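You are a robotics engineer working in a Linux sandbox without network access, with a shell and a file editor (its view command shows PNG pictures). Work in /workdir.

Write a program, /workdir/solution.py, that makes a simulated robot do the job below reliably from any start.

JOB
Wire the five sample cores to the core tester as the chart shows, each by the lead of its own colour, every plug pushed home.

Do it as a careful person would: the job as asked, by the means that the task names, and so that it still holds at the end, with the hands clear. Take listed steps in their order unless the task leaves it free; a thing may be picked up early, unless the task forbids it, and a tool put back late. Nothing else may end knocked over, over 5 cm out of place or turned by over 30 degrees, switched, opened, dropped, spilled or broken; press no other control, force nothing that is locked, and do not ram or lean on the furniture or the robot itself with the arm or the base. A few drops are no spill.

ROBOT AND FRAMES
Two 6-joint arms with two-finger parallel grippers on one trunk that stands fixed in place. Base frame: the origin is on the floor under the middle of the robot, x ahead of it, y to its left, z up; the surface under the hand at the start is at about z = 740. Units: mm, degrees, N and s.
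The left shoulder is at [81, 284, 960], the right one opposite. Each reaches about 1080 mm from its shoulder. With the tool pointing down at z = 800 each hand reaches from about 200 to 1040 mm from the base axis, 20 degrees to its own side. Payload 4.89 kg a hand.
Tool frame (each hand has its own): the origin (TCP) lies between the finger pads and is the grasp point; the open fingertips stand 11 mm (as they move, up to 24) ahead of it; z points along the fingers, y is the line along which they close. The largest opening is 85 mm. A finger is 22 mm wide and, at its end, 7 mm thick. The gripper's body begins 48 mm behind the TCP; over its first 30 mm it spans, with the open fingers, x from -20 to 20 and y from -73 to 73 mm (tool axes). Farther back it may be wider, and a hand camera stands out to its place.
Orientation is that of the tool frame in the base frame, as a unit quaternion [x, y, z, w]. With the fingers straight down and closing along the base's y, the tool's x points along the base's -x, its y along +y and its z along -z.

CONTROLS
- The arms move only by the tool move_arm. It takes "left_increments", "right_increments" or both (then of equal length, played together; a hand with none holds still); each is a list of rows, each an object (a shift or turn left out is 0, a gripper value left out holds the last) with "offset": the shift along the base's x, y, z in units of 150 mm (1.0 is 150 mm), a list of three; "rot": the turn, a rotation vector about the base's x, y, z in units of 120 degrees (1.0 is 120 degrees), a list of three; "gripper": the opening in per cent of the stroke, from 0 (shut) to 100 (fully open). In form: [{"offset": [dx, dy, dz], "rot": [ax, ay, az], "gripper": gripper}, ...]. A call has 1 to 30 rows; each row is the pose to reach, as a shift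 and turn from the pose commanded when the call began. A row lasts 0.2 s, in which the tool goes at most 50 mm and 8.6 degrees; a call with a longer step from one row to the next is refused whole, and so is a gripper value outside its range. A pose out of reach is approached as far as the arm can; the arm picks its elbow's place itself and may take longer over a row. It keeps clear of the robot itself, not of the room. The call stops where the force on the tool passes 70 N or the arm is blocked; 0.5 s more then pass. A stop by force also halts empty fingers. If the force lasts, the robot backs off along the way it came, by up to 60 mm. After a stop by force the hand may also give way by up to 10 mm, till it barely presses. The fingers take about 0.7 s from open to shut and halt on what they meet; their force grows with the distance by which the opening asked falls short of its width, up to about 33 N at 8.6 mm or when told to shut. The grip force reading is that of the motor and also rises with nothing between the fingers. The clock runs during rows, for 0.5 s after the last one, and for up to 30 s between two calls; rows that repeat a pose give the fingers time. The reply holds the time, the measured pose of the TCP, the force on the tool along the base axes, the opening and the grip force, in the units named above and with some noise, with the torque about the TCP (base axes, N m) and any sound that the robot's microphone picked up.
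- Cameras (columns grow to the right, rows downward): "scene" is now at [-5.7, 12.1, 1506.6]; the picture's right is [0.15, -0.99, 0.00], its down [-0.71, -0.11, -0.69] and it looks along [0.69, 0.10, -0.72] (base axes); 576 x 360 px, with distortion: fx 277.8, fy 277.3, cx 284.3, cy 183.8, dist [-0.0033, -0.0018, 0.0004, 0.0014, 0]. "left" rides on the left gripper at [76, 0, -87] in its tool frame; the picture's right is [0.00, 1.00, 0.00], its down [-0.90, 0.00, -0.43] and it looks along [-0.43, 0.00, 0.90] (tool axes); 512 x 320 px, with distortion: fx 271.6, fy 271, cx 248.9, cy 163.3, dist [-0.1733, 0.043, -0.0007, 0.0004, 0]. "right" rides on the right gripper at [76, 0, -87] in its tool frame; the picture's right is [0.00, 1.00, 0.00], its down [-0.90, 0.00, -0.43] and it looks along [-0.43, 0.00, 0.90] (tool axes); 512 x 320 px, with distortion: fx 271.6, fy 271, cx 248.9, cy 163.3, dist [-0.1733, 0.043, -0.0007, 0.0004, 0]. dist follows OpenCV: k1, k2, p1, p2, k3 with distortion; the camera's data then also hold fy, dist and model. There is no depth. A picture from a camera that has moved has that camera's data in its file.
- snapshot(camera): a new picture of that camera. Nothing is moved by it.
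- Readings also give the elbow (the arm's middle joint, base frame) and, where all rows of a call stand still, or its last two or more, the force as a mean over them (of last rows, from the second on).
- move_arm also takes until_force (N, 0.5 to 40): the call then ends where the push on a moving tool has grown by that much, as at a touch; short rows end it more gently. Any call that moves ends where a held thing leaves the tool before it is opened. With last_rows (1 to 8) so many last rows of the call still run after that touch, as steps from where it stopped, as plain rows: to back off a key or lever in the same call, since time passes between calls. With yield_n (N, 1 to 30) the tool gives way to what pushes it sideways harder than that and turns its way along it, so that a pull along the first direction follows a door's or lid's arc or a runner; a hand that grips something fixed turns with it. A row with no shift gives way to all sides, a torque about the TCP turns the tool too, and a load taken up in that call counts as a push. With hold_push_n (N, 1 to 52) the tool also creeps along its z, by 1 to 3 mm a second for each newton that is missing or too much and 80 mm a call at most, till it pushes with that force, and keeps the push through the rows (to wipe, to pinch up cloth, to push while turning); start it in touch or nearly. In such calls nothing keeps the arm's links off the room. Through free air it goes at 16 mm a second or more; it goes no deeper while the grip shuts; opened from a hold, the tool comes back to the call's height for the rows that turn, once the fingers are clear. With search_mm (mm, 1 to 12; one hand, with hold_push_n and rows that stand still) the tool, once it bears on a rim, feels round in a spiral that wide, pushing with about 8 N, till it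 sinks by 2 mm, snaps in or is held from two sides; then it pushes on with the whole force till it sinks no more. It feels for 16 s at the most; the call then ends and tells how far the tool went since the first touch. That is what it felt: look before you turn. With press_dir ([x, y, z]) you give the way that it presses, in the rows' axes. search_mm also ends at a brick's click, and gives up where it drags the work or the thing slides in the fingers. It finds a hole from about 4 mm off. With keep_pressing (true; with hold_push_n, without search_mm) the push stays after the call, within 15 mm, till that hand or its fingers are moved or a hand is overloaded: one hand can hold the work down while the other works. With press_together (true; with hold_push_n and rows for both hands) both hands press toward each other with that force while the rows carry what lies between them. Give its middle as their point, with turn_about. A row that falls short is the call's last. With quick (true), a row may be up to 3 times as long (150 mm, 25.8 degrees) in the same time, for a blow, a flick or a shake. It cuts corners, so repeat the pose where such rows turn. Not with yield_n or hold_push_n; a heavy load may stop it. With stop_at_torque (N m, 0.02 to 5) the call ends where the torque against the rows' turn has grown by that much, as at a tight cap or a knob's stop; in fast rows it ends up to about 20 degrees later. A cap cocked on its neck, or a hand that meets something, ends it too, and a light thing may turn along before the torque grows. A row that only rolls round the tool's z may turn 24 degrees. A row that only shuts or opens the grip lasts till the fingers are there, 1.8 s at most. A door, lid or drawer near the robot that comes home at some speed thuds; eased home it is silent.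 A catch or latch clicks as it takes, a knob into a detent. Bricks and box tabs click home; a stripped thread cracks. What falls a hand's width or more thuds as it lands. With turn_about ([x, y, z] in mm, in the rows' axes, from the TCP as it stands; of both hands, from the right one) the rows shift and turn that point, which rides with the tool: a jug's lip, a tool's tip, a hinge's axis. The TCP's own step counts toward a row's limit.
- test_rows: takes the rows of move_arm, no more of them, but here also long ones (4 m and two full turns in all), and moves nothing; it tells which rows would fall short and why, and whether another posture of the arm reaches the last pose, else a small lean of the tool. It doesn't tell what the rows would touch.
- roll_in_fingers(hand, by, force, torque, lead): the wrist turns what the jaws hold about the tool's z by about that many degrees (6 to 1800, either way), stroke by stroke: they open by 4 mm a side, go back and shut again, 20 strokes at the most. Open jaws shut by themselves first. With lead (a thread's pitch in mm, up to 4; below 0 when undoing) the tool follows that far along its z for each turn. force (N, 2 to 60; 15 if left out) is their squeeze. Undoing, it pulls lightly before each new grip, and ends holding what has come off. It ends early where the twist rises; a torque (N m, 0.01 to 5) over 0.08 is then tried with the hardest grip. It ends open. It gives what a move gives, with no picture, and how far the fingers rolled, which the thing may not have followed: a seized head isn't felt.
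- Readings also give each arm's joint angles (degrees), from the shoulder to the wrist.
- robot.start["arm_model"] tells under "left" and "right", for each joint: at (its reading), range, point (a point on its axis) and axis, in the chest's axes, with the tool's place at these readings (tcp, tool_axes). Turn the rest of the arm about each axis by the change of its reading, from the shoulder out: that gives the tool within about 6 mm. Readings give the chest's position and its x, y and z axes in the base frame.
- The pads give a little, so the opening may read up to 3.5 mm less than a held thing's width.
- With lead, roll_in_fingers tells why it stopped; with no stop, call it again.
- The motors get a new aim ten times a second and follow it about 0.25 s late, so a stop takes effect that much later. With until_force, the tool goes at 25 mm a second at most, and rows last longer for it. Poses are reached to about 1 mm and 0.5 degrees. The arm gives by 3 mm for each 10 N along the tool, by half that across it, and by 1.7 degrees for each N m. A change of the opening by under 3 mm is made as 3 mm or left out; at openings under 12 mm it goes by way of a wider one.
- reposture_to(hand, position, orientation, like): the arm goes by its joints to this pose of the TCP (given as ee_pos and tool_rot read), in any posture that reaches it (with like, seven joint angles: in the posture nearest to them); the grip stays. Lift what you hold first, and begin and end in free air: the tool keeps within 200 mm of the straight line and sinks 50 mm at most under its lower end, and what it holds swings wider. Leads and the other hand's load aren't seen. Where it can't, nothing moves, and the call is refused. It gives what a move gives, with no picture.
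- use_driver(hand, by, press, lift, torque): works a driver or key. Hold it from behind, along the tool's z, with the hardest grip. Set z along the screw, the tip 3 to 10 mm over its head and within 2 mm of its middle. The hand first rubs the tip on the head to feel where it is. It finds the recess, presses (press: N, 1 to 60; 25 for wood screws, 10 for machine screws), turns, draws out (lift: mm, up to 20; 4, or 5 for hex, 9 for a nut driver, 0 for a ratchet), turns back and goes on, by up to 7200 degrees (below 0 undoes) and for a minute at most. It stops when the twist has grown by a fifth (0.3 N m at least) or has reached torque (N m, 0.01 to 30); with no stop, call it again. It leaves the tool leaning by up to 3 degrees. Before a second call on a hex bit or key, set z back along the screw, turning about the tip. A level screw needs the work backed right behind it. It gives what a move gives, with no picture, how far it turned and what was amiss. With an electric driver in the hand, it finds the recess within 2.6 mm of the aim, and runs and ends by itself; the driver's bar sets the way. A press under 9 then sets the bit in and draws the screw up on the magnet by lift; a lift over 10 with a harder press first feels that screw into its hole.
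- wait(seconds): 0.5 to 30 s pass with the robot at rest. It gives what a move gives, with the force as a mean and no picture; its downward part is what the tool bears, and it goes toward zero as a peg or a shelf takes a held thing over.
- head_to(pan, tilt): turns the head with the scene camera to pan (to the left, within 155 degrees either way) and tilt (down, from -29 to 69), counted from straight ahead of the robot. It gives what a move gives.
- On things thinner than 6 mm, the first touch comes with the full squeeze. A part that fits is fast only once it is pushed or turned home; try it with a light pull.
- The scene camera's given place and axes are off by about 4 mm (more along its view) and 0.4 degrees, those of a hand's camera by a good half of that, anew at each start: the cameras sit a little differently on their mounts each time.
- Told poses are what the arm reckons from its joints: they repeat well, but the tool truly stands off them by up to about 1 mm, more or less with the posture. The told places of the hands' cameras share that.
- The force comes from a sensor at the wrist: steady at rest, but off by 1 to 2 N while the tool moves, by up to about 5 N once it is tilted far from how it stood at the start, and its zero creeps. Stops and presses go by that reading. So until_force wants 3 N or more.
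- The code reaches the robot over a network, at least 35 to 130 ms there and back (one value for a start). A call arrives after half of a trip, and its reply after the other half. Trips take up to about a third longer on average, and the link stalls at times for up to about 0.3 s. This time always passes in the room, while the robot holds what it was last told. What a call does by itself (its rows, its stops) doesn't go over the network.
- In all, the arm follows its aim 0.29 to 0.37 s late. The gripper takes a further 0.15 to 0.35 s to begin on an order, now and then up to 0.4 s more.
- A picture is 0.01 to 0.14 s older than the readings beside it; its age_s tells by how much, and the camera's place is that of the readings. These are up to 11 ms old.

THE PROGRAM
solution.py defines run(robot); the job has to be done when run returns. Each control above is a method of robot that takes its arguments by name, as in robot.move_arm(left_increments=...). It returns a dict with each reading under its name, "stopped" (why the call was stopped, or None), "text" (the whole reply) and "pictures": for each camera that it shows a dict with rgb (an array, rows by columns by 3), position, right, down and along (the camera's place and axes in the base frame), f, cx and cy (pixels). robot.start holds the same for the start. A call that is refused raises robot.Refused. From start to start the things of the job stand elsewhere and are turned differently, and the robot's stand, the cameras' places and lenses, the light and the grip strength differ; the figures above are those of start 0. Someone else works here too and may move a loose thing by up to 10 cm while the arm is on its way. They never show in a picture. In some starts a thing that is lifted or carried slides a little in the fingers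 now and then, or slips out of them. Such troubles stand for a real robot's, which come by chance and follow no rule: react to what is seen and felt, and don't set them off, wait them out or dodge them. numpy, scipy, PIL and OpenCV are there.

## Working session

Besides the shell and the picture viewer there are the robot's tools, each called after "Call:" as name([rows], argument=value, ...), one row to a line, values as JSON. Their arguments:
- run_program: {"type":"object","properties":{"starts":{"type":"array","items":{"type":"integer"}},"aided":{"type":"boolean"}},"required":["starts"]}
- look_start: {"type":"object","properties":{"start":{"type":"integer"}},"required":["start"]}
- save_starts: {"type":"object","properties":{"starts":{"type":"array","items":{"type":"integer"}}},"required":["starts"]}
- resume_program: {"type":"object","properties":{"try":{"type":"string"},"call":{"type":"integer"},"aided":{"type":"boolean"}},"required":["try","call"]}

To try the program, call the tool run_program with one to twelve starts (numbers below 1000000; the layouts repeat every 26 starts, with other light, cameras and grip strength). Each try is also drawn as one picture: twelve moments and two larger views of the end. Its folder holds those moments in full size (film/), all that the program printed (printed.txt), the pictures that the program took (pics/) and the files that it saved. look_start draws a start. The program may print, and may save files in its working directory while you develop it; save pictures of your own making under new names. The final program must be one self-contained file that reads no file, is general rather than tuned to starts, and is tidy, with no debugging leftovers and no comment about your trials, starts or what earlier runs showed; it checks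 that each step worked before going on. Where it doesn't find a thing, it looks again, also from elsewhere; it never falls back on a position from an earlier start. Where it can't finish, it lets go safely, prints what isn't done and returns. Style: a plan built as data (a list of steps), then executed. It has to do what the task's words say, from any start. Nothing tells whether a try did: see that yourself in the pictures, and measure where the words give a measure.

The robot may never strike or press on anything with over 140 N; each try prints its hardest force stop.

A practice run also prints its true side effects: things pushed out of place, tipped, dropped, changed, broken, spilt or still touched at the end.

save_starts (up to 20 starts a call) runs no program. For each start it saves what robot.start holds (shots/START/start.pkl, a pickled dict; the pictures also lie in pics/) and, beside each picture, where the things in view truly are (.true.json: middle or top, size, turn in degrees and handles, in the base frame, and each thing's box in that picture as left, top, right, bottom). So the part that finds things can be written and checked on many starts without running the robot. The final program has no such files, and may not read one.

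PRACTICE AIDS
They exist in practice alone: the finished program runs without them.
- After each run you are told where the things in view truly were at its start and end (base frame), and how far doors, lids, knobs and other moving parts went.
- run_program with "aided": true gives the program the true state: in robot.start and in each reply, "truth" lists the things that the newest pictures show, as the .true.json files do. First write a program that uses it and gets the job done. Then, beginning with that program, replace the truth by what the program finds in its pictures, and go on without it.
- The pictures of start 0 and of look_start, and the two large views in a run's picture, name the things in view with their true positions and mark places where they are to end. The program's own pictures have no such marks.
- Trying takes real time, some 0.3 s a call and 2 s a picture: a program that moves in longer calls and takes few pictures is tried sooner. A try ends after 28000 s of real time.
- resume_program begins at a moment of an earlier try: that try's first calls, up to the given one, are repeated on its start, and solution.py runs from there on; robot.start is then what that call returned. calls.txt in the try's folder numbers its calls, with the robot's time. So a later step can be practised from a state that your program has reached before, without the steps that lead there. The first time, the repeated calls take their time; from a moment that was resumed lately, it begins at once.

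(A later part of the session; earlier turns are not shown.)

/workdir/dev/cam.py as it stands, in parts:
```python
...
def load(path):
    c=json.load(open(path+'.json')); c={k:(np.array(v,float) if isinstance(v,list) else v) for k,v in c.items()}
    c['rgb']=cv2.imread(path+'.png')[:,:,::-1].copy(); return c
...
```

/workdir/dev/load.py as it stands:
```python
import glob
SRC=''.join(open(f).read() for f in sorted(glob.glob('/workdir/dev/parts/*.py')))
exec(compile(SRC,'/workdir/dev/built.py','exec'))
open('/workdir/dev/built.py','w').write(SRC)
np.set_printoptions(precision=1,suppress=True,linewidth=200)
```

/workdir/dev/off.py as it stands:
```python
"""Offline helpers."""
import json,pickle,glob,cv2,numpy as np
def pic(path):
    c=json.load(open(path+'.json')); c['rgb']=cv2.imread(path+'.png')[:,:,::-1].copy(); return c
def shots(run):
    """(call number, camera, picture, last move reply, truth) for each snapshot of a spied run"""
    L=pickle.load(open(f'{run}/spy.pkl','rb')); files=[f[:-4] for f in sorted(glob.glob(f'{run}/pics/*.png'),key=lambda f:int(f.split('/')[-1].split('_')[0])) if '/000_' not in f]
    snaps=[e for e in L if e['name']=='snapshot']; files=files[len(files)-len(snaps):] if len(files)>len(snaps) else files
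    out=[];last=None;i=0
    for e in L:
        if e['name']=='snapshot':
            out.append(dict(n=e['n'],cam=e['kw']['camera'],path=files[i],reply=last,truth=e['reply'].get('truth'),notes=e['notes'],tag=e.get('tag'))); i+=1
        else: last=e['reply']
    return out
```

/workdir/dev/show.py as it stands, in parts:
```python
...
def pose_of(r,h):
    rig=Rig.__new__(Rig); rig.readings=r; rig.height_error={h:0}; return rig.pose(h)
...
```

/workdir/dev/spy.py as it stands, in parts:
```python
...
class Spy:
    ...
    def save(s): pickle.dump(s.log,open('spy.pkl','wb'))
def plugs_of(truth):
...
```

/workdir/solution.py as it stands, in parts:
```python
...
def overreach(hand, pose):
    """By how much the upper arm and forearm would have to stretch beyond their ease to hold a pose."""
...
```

Call:
run_program(starts=[3019,3028,3045,3054,3017], aided=true)

```text
start 3019: the program ran to its end; ended at 506 s after 240 calls; force stops 0; side effects: none; picture: runs/047_start3019/film.png
truly, at the start (base frame, mm): grey test lead middle [795.0, 5.0, 742.0]; test plug middle [862.0, 253.0, 746.0], turned 158.0 degrees; test plug middle [731.0, -244.0, 746.0], turned -13.0 degrees; green test lead middle [630.0, 111.0, 743.0]; test plug middle [610.0, 368.0, 746.0], turned 5.0 degrees; test plug middle [647.0, -147.0, 746.0], turned -176.0 degrees; brown test lead middle [740.0, 205.0, 743.0]; test plug middle [747.0, 463.0, 746.0], turned -1.0 degrees; test plug middle [731.0, -53.0, 746.0], turned 178.0 degrees; blue test lead middle [756.0, 115.0, 743.0]; test plug middle [768.0, 373.0, 746.0], turned -2.0 degrees; test plug middle [743.0, -142.0, 746.0], turned 177.0 degrees; black test lead middle [786.0, 50.0, 743.0]; test plug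 middle [802.0, 307.0, 746.0], turned -4.0 degrees; test plug middle [778.0, -206.0, 746.0], turned 170.0 degrees
truly, at the end (base frame, mm): grey test lead middle [733.0, 116.0, 759.0]; test plug middle [863.0, 25.0, 785.0], turned 82.0 degrees; test plug middle [863.0, 211.0, 785.0], turned 95.0 degrees; green test lead middle [762.0, 117.0, 768.0]; test plug middle [863.0, 295.0, 785.0], turned 86.0 degrees; test plug middle [863.0, -58.0, 785.0], turned -130.0 degrees; brown test lead middle [737.0, 217.0, 760.0]; test plug middle [863.0, 337.0, 785.0], turned -87.0 degrees; test plug middle [863.0, 109.0, 785.0], turned -96.0 degrees; blue test lead middle [778.0, 181.0, 773.0]; test plug middle [863.0, 379.0, 785.0], turned 40.0 degrees; test plug middle [863.0, -16.0, 785.0], turned 96.0 degrees; black test lead middle [734.0, 154.0, 758.0]; test plug middle [863.0, 253.0, 785.0], turned -78.0 degrees; test plug middle [863.0, 67.0, 785.0], turned 150.0 degrees
The chart shows brown to 1, black to 2, grey to 3, blue to 4, green to 5.
All five cores are wired.

start 3028: the program ran to its end; ended at 868 s after 381 calls; force stops 1, the hardest at 152 N; side effects: none; picture: runs/047_start3028/film.png
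truly, at the start (base frame, mm): grey test lead middle [777.0, 253.0, 743.0]; test plug middle [767.0, 508.0, 746.0], turned -173.0 degrees; test plug middle [837.0, 12.0, 746.0], turned 28.0 degrees; green test lead middle [691.0, 158.0, 743.0]; test plug middle [675.0, 415.0, 746.0], turned 4.0 degrees; test plug middle [704.0, -100.0, 746.0], turned -177.0 degrees; brown test lead middle [751.0, 47.0, 744.0]; test plug middle [714.0, 301.0, 746.0], turned 12.0 degrees; test plug middle [774.0, -209.0, 746.0], turned -176.0 degrees; blue test lead middle [742.0, 129.0, 744.0]; test plug middle [720.0, 386.0, 746.0], turned 5.0 degrees; test plug middle [753.0, -129.0, 747.0], turned -154.0 degrees; black test lead middle [770.0, 12.0, 743.0]; test plug middle [830.0, 263.0, 746.0], turned 160.0 degrees; test plug middle [732.0, -243.0, 746.0], turned -6.0 degrees
truly, at the end (base frame, mm): grey test lead middle [734.0, 118.0, 758.0]; test plug middle [863.0, 211.0, 785.0], turned -73.0 degrees; test plug middle [863.0, 25.0, 785.0], turned 98.0 degrees; green test lead middle [761.0, 112.0, 773.0]; test plug middle [863.0, 295.0, 785.0], turned -63.0 degrees; test plug middle [863.0, -59.0, 785.0], turned -99.0 degrees; brown test lead middle [739.0, 231.0, 760.0]; test plug middle [863.0, 109.0, 785.0], turned -90.0 degrees; test plug middle [863.0, 337.0, 785.0], turned -90.0 degrees; blue test lead middle [778.0, 179.0, 775.0]; test plug middle [863.0, 379.0, 785.0], turned -90.0 degrees; test plug middle [863.0, -17.0, 785.0], turned -90.0 degrees; black test lead middle [741.0, 144.0, 763.0]; test plug middle [863.0, 253.0, 785.0], turned 34.0 degrees; test plug middle [863.0, 67.0, 785.0], turned -98.0 degrees
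The chart shows brown to 1, black to 2, grey to 3, blue to 4, green to 5.
pick_up: the brown plug is not held alone: the fingers shut to 0 mm
All five cores are wired.

start 3045: the program ran to its end; ended at 528 s after 253 calls; force stops 0; side effects: none; picture: runs/047_start3045/film.png
truly, at the start (base frame, mm): grey test lead middle [795.0, 5.0, 742.0]; test plug middle [862.0, 253.0, 746.0], turned 158.0 degrees; test plug middle [731.0, -244.0, 746.0], turned -13.0 degrees; green test lead middle [630.0, 110.0, 743.0]; test plug middle [610.0, 367.0, 746.0], turned 5.0 degrees; test plug middle [647.0, -147.0, 746.0], turned -177.0 degrees; brown test lead middle [740.0, 205.0, 743.0]; test plug middle [747.0, 463.0, 746.0], turned -1.0 degrees; test plug middle [731.0, -53.0, 746.0], turned 178.0 degrees; blue test lead middle [756.0, 115.0, 743.0]; test plug middle [768.0, 373.0, 746.0], turned -2.0 degrees; test plug middle [743.0, -142.0, 746.0], turned 177.0 degrees; black test lead middle [786.0, 50.0, 743.0]; test plug middle [802.0, 307.0, 746.0], turned -4.0 degrees; test plug middle [778.0, -206.0, 746.0], turned 170.0 degrees
truly, at the end (base frame, mm): grey test lead middle [735.0, 123.0, 759.0]; test plug middle [863.0, 25.0, 785.0], turned -89.0 degrees; test plug middle [863.0, 211.0, 785.0], turned -91.0 degrees; green test lead middle [763.0, 115.0, 767.0]; test plug middle [863.0, 295.0, 785.0], turned -71.0 degrees; test plug middle [863.0, -59.0, 785.0], turned 103.0 degrees; brown test lead middle [738.0, 217.0, 760.0]; test plug middle [863.0, 337.0, 785.0], turned -86.0 degrees; test plug middle [863.0, 109.0, 785.0], turned -96.0 degrees; blue test lead middle [779.0, 181.0, 774.0]; test plug middle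 [863.0, 379.0, 785.0], turned 61.0 degrees; test plug middle [863.0, -17.0, 785.0], turned -150.0 degrees; black test lead middle [734.0, 156.0, 758.0]; test plug middle [863.0, 253.0, 785.0], turned -87.0 degrees; test plug middle [863.0, 67.0, 785.0], turned -98.0 degrees
The chart shows brown to 1, black to 2, grey to 3, blue to 4, green to 5.
All five cores are wired.

start 3054: the program ran to its end; ended at 522 s after 239 calls; force stops 0; side effects: none; picture: runs/047_start3054/film.png
truly, at the start (base frame, mm): grey test lead middle [777.0, 253.0, 743.0]; test plug middle [767.0, 508.0, 746.0], turned -173.0 degrees; test plug middle [837.0, 12.0, 746.0], turned 28.0 degrees; green test lead middle [691.0, 158.0, 743.0]; test plug middle [675.0, 415.0, 746.0], turned 4.0 degrees; test plug middle [704.0, -100.0, 746.0], turned -177.0 degrees; brown test lead middle [751.0, 47.0, 744.0]; test plug middle [714.0, 301.0, 746.0], turned 12.0 degrees; test plug middle [774.0, -209.0, 746.0], turned -176.0 degrees; blue test lead middle [742.0, 129.0, 744.0]; test plug middle [720.0, 386.0, 746.0], turned 5.0 degrees; test plug middle [753.0, -129.0, 747.0], turned -154.0 degrees; black test lead middle [770.0, 12.0, 743.0]; test plug middle [830.0, 263.0, 746.0], turned 160.0 degrees; test plug middle [732.0, -243.0, 746.0], turned -6.0 degrees
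truly, at the end (base frame, mm): grey test lead middle [736.0, 127.0, 757.0]; test plug middle [863.0, 211.0, 785.0], turned 70.0 degrees; test plug middle [863.0, 25.0, 784.0], turned 102.0 degrees; green test lead middle [761.0, 116.0, 773.0]; test plug middle [863.0, 295.0, 785.0], turned 79.0 degrees; test plug middle [863.0, -59.0, 785.0], turned 97.0 degrees; brown test lead middle [741.0, 205.0, 762.0]; test plug middle [863.0, 337.0, 785.0], turned -90.0 degrees; test plug middle [863.0, 109.0, 785.0], turned -90.0 degrees; blue test lead middle [777.0, 177.0, 772.0]; test plug middle [863.0, 379.0, 785.0], turned -89.0 degrees; test plug middle [863.0, -17.0, 785.0], turned -93.0 degrees; black test lead middle [736.0, 162.0, 761.0]; test plug middle [863.0, 253.0, 785.0], turned 86.0 degrees; test plug middle [863.0, 67.0, 785.0], turned 122.0 degrees
The chart shows brown to 1, black to 2, grey to 3, blue to 4, green to 5.
All five cores are wired.

start 3017: the program ran to its end; ended at 533 s after 244 calls; force stops 0; side effects: none; picture: runs/047_start3017/film.png
truly, at the start (base frame, mm): grey test lead middle [630.0, 18.0, 742.0]; test plug middle [641.0, 275.0, 746.0], turned 120.0 degrees; test plug middle [619.0, -240.0, 746.0], turned 0.0 degrees; green test lead middle [788.0, 223.0, 743.0]; test plug middle [747.0, 478.0, 746.0], turned 9.0 degrees; test plug middle [817.0, -33.0, 746.0], turned -179.0 degrees; brown test lead middle [696.0, -14.0, 743.0]; test plug middle [732.0, 242.0, 746.0], turned -8.0 degrees; test plug middle [658.0, -269.0, 746.0], turned 171.0 degrees; blue test lead middle [812.0, 186.0, 743.0]; test plug middle [844.0, 440.0, 746.0], turned -7.0 degrees; test plug middle [780.0, -68.0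, 746.0], turned 177.0 degrees; black test lead middle [846.0, -29.0, 743.0]; test plug middle [840.0, 229.0, 746.0], turned 1.0 degrees; test plug middle [847.0, -287.0, 746.0], turned -180.0 degrees
truly, at the end (base frame, mm): grey test lead middle [733.0, 64.0, 762.0]; test plug middle [863.0, 161.0, 785.0], turned -4.0 degrees; test plug middle [863.0, -25.0, 785.0], turned -119.0 degrees; green test lead middle [763.0, 65.0, 763.0]; test plug middle [863.0, 245.0, 785.0], turned -89.0 degrees; test plug middle [863.0, -109.0, 785.0], turned -93.0 degrees; brown test lead middle [737.0, 169.0, 761.0]; test plug middle [863.0, 287.0, 785.0], turned -74.0 degrees; test plug middle [863.0, 59.0, 785.0], turned 96.0 degrees; blue test lead middle [780.0, 131.0, 770.0]; test plug middle [863.0, 329.0, 785.0], turned 84.0 degrees; test plug middle [863.0, -67.0, 785.0], turned 134.0 degrees; black test lead middle [735.0, 101.0, 756.0]; test plug middle [863.0, 203.0, 785.0], turned 82.0 degrees; test plug middle [863.0, 17.0, 785.0], turned -92.0 degrees
The chart shows brown to 1, black to 2, grey to 3, blue to 4, green to 5.
All five cores are wired.
```

```bash
cd /workdir; cp tmp/final_043.py solution.py; python dev/summ.py runs/047* | cut -c1-170; python - <<'EOF'
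import sys,glob,pickle,numpy as np; sys.path.insert(0,'/workdir/dev')
from load import *; from show import pose_of
for f in sorted(glob.glob('/workdir/runs/047*/spy.pkl')):
    for e in pickle.load(open(f,'rb')):
        r=e['reply']
        if 'out of reach' in r['text']: print(f,e['n'],e['tag'])
        if e.get('tag')=='push_home' and e['kw'].get('hold_push_n',0)>20 and 'right_increments' in e['kw'] and e['held']['right'][0] in('brown','black'):
            p=pose_of(r,'right'); print(f[14:27],e['n'],e['held']['right'][0],round(overreach('right',p)),round(p.pitch),r['right_ft_force'],'snap' in r['text'])
EOF
```

```text
== runs/047_start3017 t=533 calls 244 drags 2 | All five cores are wired.
       doubts {}
   slide 155 draw_clear left blue [ 0.3 -0.8  0.4  4.1]
== runs/047_start3019 t=506 calls 240 drags 0 | All five cores are wired.
       doubts {}
   slide 164 push_home right brown [ 2.1  0.1 -1.4  4.3]
   slide 198 push_home right green [ 2.9  0.2 -1.4  2. ]
== runs/047_start3028 t=868 calls 381 drags 2 | All five cores are wired.
   #110 t=214 pick_up {'left': ('brown', ar SETBACK the brown plug is not held alone: the fingers shut to 0 mm
       doubts {('brown', 'left'): 0.5, ('brown', 'right'): 0.5, ('black', 'left'): 0.5, ('black', 'right'): 1.0, ('grey', 'left'): 0.5, ('grey', 'right'): 2.5, ('green', 
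       doubts {('grey', 'right'): 2.5}
       doubts {}
   slide 253 push_home right green [ 2.3  0.1 -1.   2. ]
   stop 274 draw_clear stopped in row 6 (right hand): the force on the tool changed by as muc
   slide 298 push_home left brown [ 5.2 -0.1 -2.3  0.2]
   slide 307 push_home right brown [ 7.2  0.2 -2.7  0.3]
   slide 316 push_home left black [ 7.4 -0.1 -1.5 -0.5]
   slide 325 push_home right black [ 5.9 -0.  -1.4 -0.4]
   slide 334 push_home left grey [ 6.2  0.1 -1.7 -0.2]
   slide 343 push_home right grey [ 6.6 -0.1 -0.9 -0.6]
   slide 352 push_home left green [ 6.4  0.  -0.7  0.5]
   slide 361 push_home right green [ 5.  -0.2 -0.9 -0.2]
   slide 373 push_home right grey [ 7.6 -0.  -0.9 -0.5]
== runs/047_start3045 t=528 calls 253 drags 0 | All five cores are wired.
       doubts {}
== runs/047_start3054 t=522 calls 239 drags 0 | All five cores are wired.
       doubts {('grey', 'right'): 3.0}
       doubts {('grey', 'right'): 2.5}
       doubts {}
   slide 219 push_home right grey [ 4.  -0.  -0.9  1.5]
   slide 231 push_home right grey [ 3.6 -0.2 -1.1  0.3]
047_start3017 95 black -13 2 [-26.4, -7.3, 3.6] True
047_start3017 202 brown -8 5 [-24.2, -7.4, 1.5] True
047_start3019 91 black -12 8 [-22.6, -8.1, 3.3] True
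047_start3019 164 brown -8 14 [-24.7, -8.4, 2.9] True
047_start3028 61 black -14 8 [-22.5, -2.6, 2.4] True
047_start3028 214 brown -10 14 [-22.9, -4.5, 2.5] True
047_start3028 306 brown -9 14 [-26.2, -5.1, 5.0] False
047_start3028 307 brown -2 14 [-29.0, -6.1, 3.2] False
047_start3028 324 black -11 8 [-23.1, -3.7, 4.4] False
047_start3028 325 black -4 7 [-35.2, -6.0, 2.5] False
047_start3045 99 black -9 7 [-25.4, -4.4, 5.2] True
047_start3045 138 brown -12 14 [-25.4, -5.5, 3.4] True
047_start3054 61 black -9 7 [-25.9, -4.7, 3.4] True
047_start3054 139 brown -12 14 [-26.8, -6.7, 5.2] True
```

```bash
cd /workdir; cmp solution.py tmp/final_043.py && echo "solution = final_043"; cut -c1-170 runs/047_start3028/trace.txt | head -70; python - <<'EOF'
import pickle,numpy as np
L=pickle.load(open('/workdir/runs/047_start3028/spy.pkl','rb'))
for e in L:
    r=e['reply']
    if e['name']!='snapshot' and r.get('stopped') and 'as much as was asked' not in r['stopped']: print(e['n'],e['tag'],r['stopped'])
    elif e['name']!='snapshot' and 'passed' in r['text']: print('TEXT',e['n'],e['tag'],[l for l in r['text'].splitlines() if 'passed' in l])
EOF
```

```text
solution = final_043
key 509
#0 t=0 measure_boxes
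#23 t=20 read_chart
#26 t=23 survey_bench
    {'brown': [([774, -210], 0.99), ([714, 302], 0.95)], 'black': [([731, -244], 0.99), ([829, 264], 0.97)], 'grey': [([766, 509], 0.93), ([837, 11], 0.92)], 'blue': [([7
#32 t=35 pick_up {'left': ('black', array([829., 264.]), 69), 'right': ('black', array([ 731., -244.]), -97)}
#46 t=60 lift 40
#47 t=61 draw_clear
#49 t=79 measure_grips
    grips {'left': ([-8.7, 0.0, 23.5], 9), 'right': ([-8.9, 0.0, 21.8], 9)}
#55 t=85 line_up
#56 t=88 feel_for_socket left
#57 t=92 feel_for_socket right
#58 t=95 push_home left
#60 t=100 push_home right
#62 t=104 leave_seated
#65 t=114 survey_bench
    {'brown': [([770, -123], 0.99), ([689, 366], 0.97)], 'grey': [([766, 509], 0.95), ([836, 10], 0.89)], 'blue': [([764, -62], 0.99), ([734, 428], 0.99)], 'green': [([70
#71 t=120 pick_up {'left': ('grey', array([766., 509.]), 97), 'right': ('grey', array([836.,  10.]), -62)}
#85 t=145 lift 40
#86 t=146 draw_clear
#88 t=174 measure_grips
    grips {'left': ([-8.2, 0.0, 21.0], 6), 'right': ([-8.2, 0.0, 22.8], 6)}
#94 t=180 line_up
#95 t=183 feel_for_socket left
#96 t=187 feel_for_socket right
#97 t=191 push_home left
#99 t=195 push_home right
#101 t=200 leave_seated
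#104 t=209 survey_bench
    {'brown': [([806, -145], 0.98), ([689, 317], 0.96)], 'blue': [([744, -121], 0.99), ([702, 375], 0.98)], 'green': [([705, -102], 0.99), ([675, 416], 0.98)]}
#110 t=214 pick_up {'left': ('brown', array([689., 317.]), 82), 'right': ('brown', array([ 806., -145.]), -36)}
   SETBACK the brown plug is not held alone: the fingers shut to 0 mm
#120 t=235 let_go
#123 t=244 survey_bench
    {'brown': [([790, -132], 0.98), ([763, 350], 0.95)], 'blue': [([744, -114], 1.0), ([787, 373], 0.99)], 'green': [([705, -102], 0.99), ([676, 416], 0.97)]}
#129 t=251 pick_up {'right': ('blue', array([ 744., -114.]), -69)}
#134 t=264 lift 25
#135 t=265 drag_to right [ 703. -191.]
#136 t=270 put_down
#140 t=280 survey_bench
    {'brown': [([792, -138], 0.99), ([760, 348], 0.97)], 'blue': [([754, 315], 0.99), ([700, -192], 0.99)], 'green': [([675, 417], 0.98), ([704, -102], 0.64)]}
#146 t=286 pick_up {'right': ('brown', array([ 792., -138.]), -55)}
#151 t=298 lift 25
#152 t=299 lay_afresh right [627. 245.]
#158 t=342 put_down
#162 t=352 survey_bench
    {'brown': [([628, 246], 0.94), ([720, -261], 0.94)], 'blue': [([698, -194], 1.0), ([752, 314], 0.98)], 'green': [([705, -102], 0.99), ([676, 416], 0.97)]}
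#168 t=361 pick_up {'left': ('blue', array([752., 314.]), 63)}
#173 t=374 lift 25
#174 t=375 drag_to left [619. 329.]
#175 t=381 put_down
#179 t=392 survey_bench
    {'brown': [([629, 246], 0.94), ([720, -261], 0.93)], 'blue': [([698, -181], 0.99), ([620, 331], 0.99)], 'green': [([705, -103], 0.99), ([676, 416], 0.98)]}
#185 t=398 pick_up {'left': ('brown', array([629., 246.]), 99), 'right': ('brown', array([ 720., -261.]), -84)}
#199 t=424 lift 40
#200 t=425 draw_clear
#202 t=451 measure_grips
    grips {'left': ([-8.9, 0.0, 24.1], 15), 'right': ([-9.5, 0.0, 24.0], 15)}
#208 t=457 line_up
#209 t=460 feel_for_socket left
#210 t=464 feel_for_socket right
#211 t=467 push_home left
#213 t=472 push_home right
#215 t=476 leave_seated
#218 t=486 survey_bench
    {'blue': [([697, -180], 0.98), ([621, 332], 0.98)], 'green': [([705, -103], 1.0), ([676, 417], 0.99)]}
#224 t=490 pick_up {'left': ('green', array([676., 417.]), 90), 'right': ('green', array([ 705., -103.]), -88)}
#238 t=514 lift 40
#239 t=516 draw_clear
120 pick_up/regrip/close_on stopped in row 4 (left hand): the force on the tool passed its limit at 152 N (the readings are from after the stop); the commanded pose is now the measured one
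```

```bash
cd /workdir; python dev/show.py runs/047_start3028 110 123 | cut -c1-230; python - <<'EOF'
import pickle,numpy as np,sys
sys.path.insert(0,'/workdir/dev')
from spy import plugs_of
from off import shots
from PIL import Image
L=pickle.load(open('/workdir/runs/047_start3028/spy.pkl','rb'))
for e in L:
    if 111<=e['n']<=122 and e['name']!='snapshot':
        r=e['reply']; print(e['n'],round(r['time_s'],1),[(p[0],p[1].astype(int).tolist(),round(p[2]),p[3]) for p in plugs_of(r.get('truth')) if p[1][1]>280 and p[1][2]<780])
e=L[119]; print(e['kw']); print(e['reply']['text'][:900])
S=[s for s in shots('/workdir/runs/047_start3028') if 104<=s['n']<=130]
print([(s['n'],s['cam']) for s in S])
W=Image.new('RGB',(2050,960))
for i,s in enumerate(S[:12]): W.paste(Image.open(s['path']+'.png').convert('RGB'),(513*(i%4),320*(i//4)))
W.save('/workdir/tmp/v.png')
EOF
```

```text
110 survey_bench snapshot {'camera': 'right'}
111 hover | l [687.6 308.5 824. ] [82 15 0] F[0 0 0] w22.3 | r [ 799.5 -140.4 823.6] [-35 15  0] F[0 0 0] w21.6 
112 pick_up/locate snapshot {'camera': 'left'}
113 pick_up | l [689. 306.4 822.8] [80 2 0] F[0 0 0] w22.3 
114 close_on | l [689.4 307.9 768.1] [81 2 0] F[0 0 0] w22.3 
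115 close_on | l [689.5 308. 768.5] [80 2 0] F[0 0 0] w13.9 
116 regrip | l [728.9 301.5 769. ] [81 2 0] F[-1 0 0] w13.7 
117 regrip | l [728.9 301.6 769.1] [80 2 0] F[0 0 0] w21.6 
118 regrip | l [727.7 295.6 768.5] [80 15 0] F[0 0 0] w21.6 
119 close_on | l [728.7 295.8 766.6] [80 15 0] F[0 0 1] w21.6 
120 close_on | l [730.9 296.8 767.3] [81 15 1] F[4 1 0] w0.0 stopped in row 4 (left hand): the force on the tool passed its limit at 152 N (t
121 withdraw | l [729. 295.1 772.8] [81 16 0] F[ 0 0 -1] w22.1 | r [ 799.3 -140.4 823.6] [-35 15  0] F[0 0 0] w21.6 
122 withdraw | l [725.8 278.9 899.7] [81 16 0] F[ 0 0 -1] w22.1 | r [ 786.6 -131.7 899.4] [-35 15  0] F[0 1 0] w21.6 
123 rise_free | l [725.4 279.2 999.5] [81 16 0] F[ 0 0 -1] w22.1 | r [ 786.5 -131.9 1000. ] [-35 15  0] F[0 0 0] w21.6 
111 219.6 [('green', [675, 415, 747], 88, 90), ('brown', [690, 317, 747], 81, 90), ('blue', [702, 373, 747], 85, 90)]
113 221.9 [('green', [675, 415, 747], 88, 90), ('brown', [690, 317, 747], 81, 90), ('blue', [702, 373, 747], 85, 90)]
114 224.9 [('green', [675, 415, 747], 88, 90), ('brown', [690, 317, 747], 81, 90), ('blue', [702, 373, 747], 85, 90)]
115 226.5 [('green', [677, 415, 747], 92, 90), ('brown', [689, 317, 747], 81, 89), ('blue', [721, 367, 747], 57, 90)]
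116 229.3 [('green', [676, 415, 747], 92, 90), ('brown', [728, 310, 747], 83, 89), ('blue', [752, 364, 747], 73, 90)]
117 231.3 [('green', [676, 415, 747], 92, 90), ('brown', [727, 311, 746], 72, 90), ('blue', [751, 365, 747], 75, 90)]
118 232.6 [('green', [676, 415, 747], 92, 90), ('brown', [727, 311, 746], 72, 90), ('blue', [751, 365, 747], 73, 90)]
119 233.5 [('green', [676, 415, 747], 92, 90), ('brown', [728, 311, 746], 73, 90), ('blue', [752, 365, 747], 74, 90)]
120 235.2 [('green', [676, 415, 747], 90, 90), ('brown', [759, 348, 747], 68, 90), ('blue', [786, 371, 747], 58, 90)]
121 237.6 [('green', [676, 415, 747], 90, 90), ('brown', [764, 348, 747], 73, 90), ('blue', [787, 371, 747], 62, 90)]
122 239.6 [('green', [676, 415, 747], 90, 90), ('brown', [763, 349, 746], 68, 90), ('blue', [787, 372, 746], 61, 90)]
{'left_increments': [{'offset': [-0.0039131593283294325, -0.001324124181772201, -0.002858732831104286], 'rot': [0.000590588530545133, -0.0003201148359791821, 0.0005614572317567993], 'gripper': 0.0}, {'offset': [-0.0039131593283294325, -0.001324124181772201, -0.002858732831104286], 'rot': [0.000590588530545133, -0.0003201148359791821, 0.0005614572317567993], 'gripper': 0.0}, {'offset': [-0.0039131593283294325, -0.001324124181772201, -0.002858732831104286], 'rot': [0.000590588530545133, -0.0003201148359791821, 0.0005614572317567993], 'gripper': 0.0}, {'offset': [-0.0039131593283294325, -0.001324124181772201, -0.002858732831104286], 'rot': [0.000590588530545133, -0.0003201148359791821, 0.0005614572317567993], 'gripper': 0.0}]}
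time_s: 235.2
left_ee_pos: [730.9, 296.8, 767.3]
left_tool_rot: [-0.641, 0.755, 0.09, 0.099]
left_ft_force: [3.6, 0.6, 0.5]
left_mean force: [-16.72, -12.95, 53.92]
left_moment: [-0.01, 0.31, 0.09]
left_width: 0.0
left_gripper_force: 24.2
left_joint angles: [4.7, 42.8, 0.0, 90.7, 134.5, 105.5, 85.3]
left_elbow: [347.1, 390.0, 1272.0]
right_ee_pos: [801.5, -139.4, 821.5]
right_tool_rot: [0.302, 0.944, -0.039, 0.123]
right_ft_force: [1.9, 0.4, -4.0]
right_mean force: [-0.16, 0.02, 0.36]
right_moment: [-0.05, 0.08, -0.04]
right_width: 21.6
right_gripper_force: 0.1
right_joint angles: [14.4, 47.5, 0.0, 74.3, 131.6, 101.2, 48.9]
right_elbow: [361.9, -334.9, 1247.0]
left joints allow a turn about the tool's z of: [260.0, -90.0]
chest position: [2.6, 1.3, 960.1]
chest axes: [[1.0, 0.0001, -0.003], [-0.0001, 1.0, -0.0016], [0.003, 0.0016, 1.0]]
head pan, tilt: [10.4, 41.9]
stops so far: 1, the h
[(106, 'left'), (107, 'right'), (109, 'left'), (110, 'right'), (112, 'left'), (125, 'left'), (126, 'right'), (128, 'left'), (129, 'right')]
```

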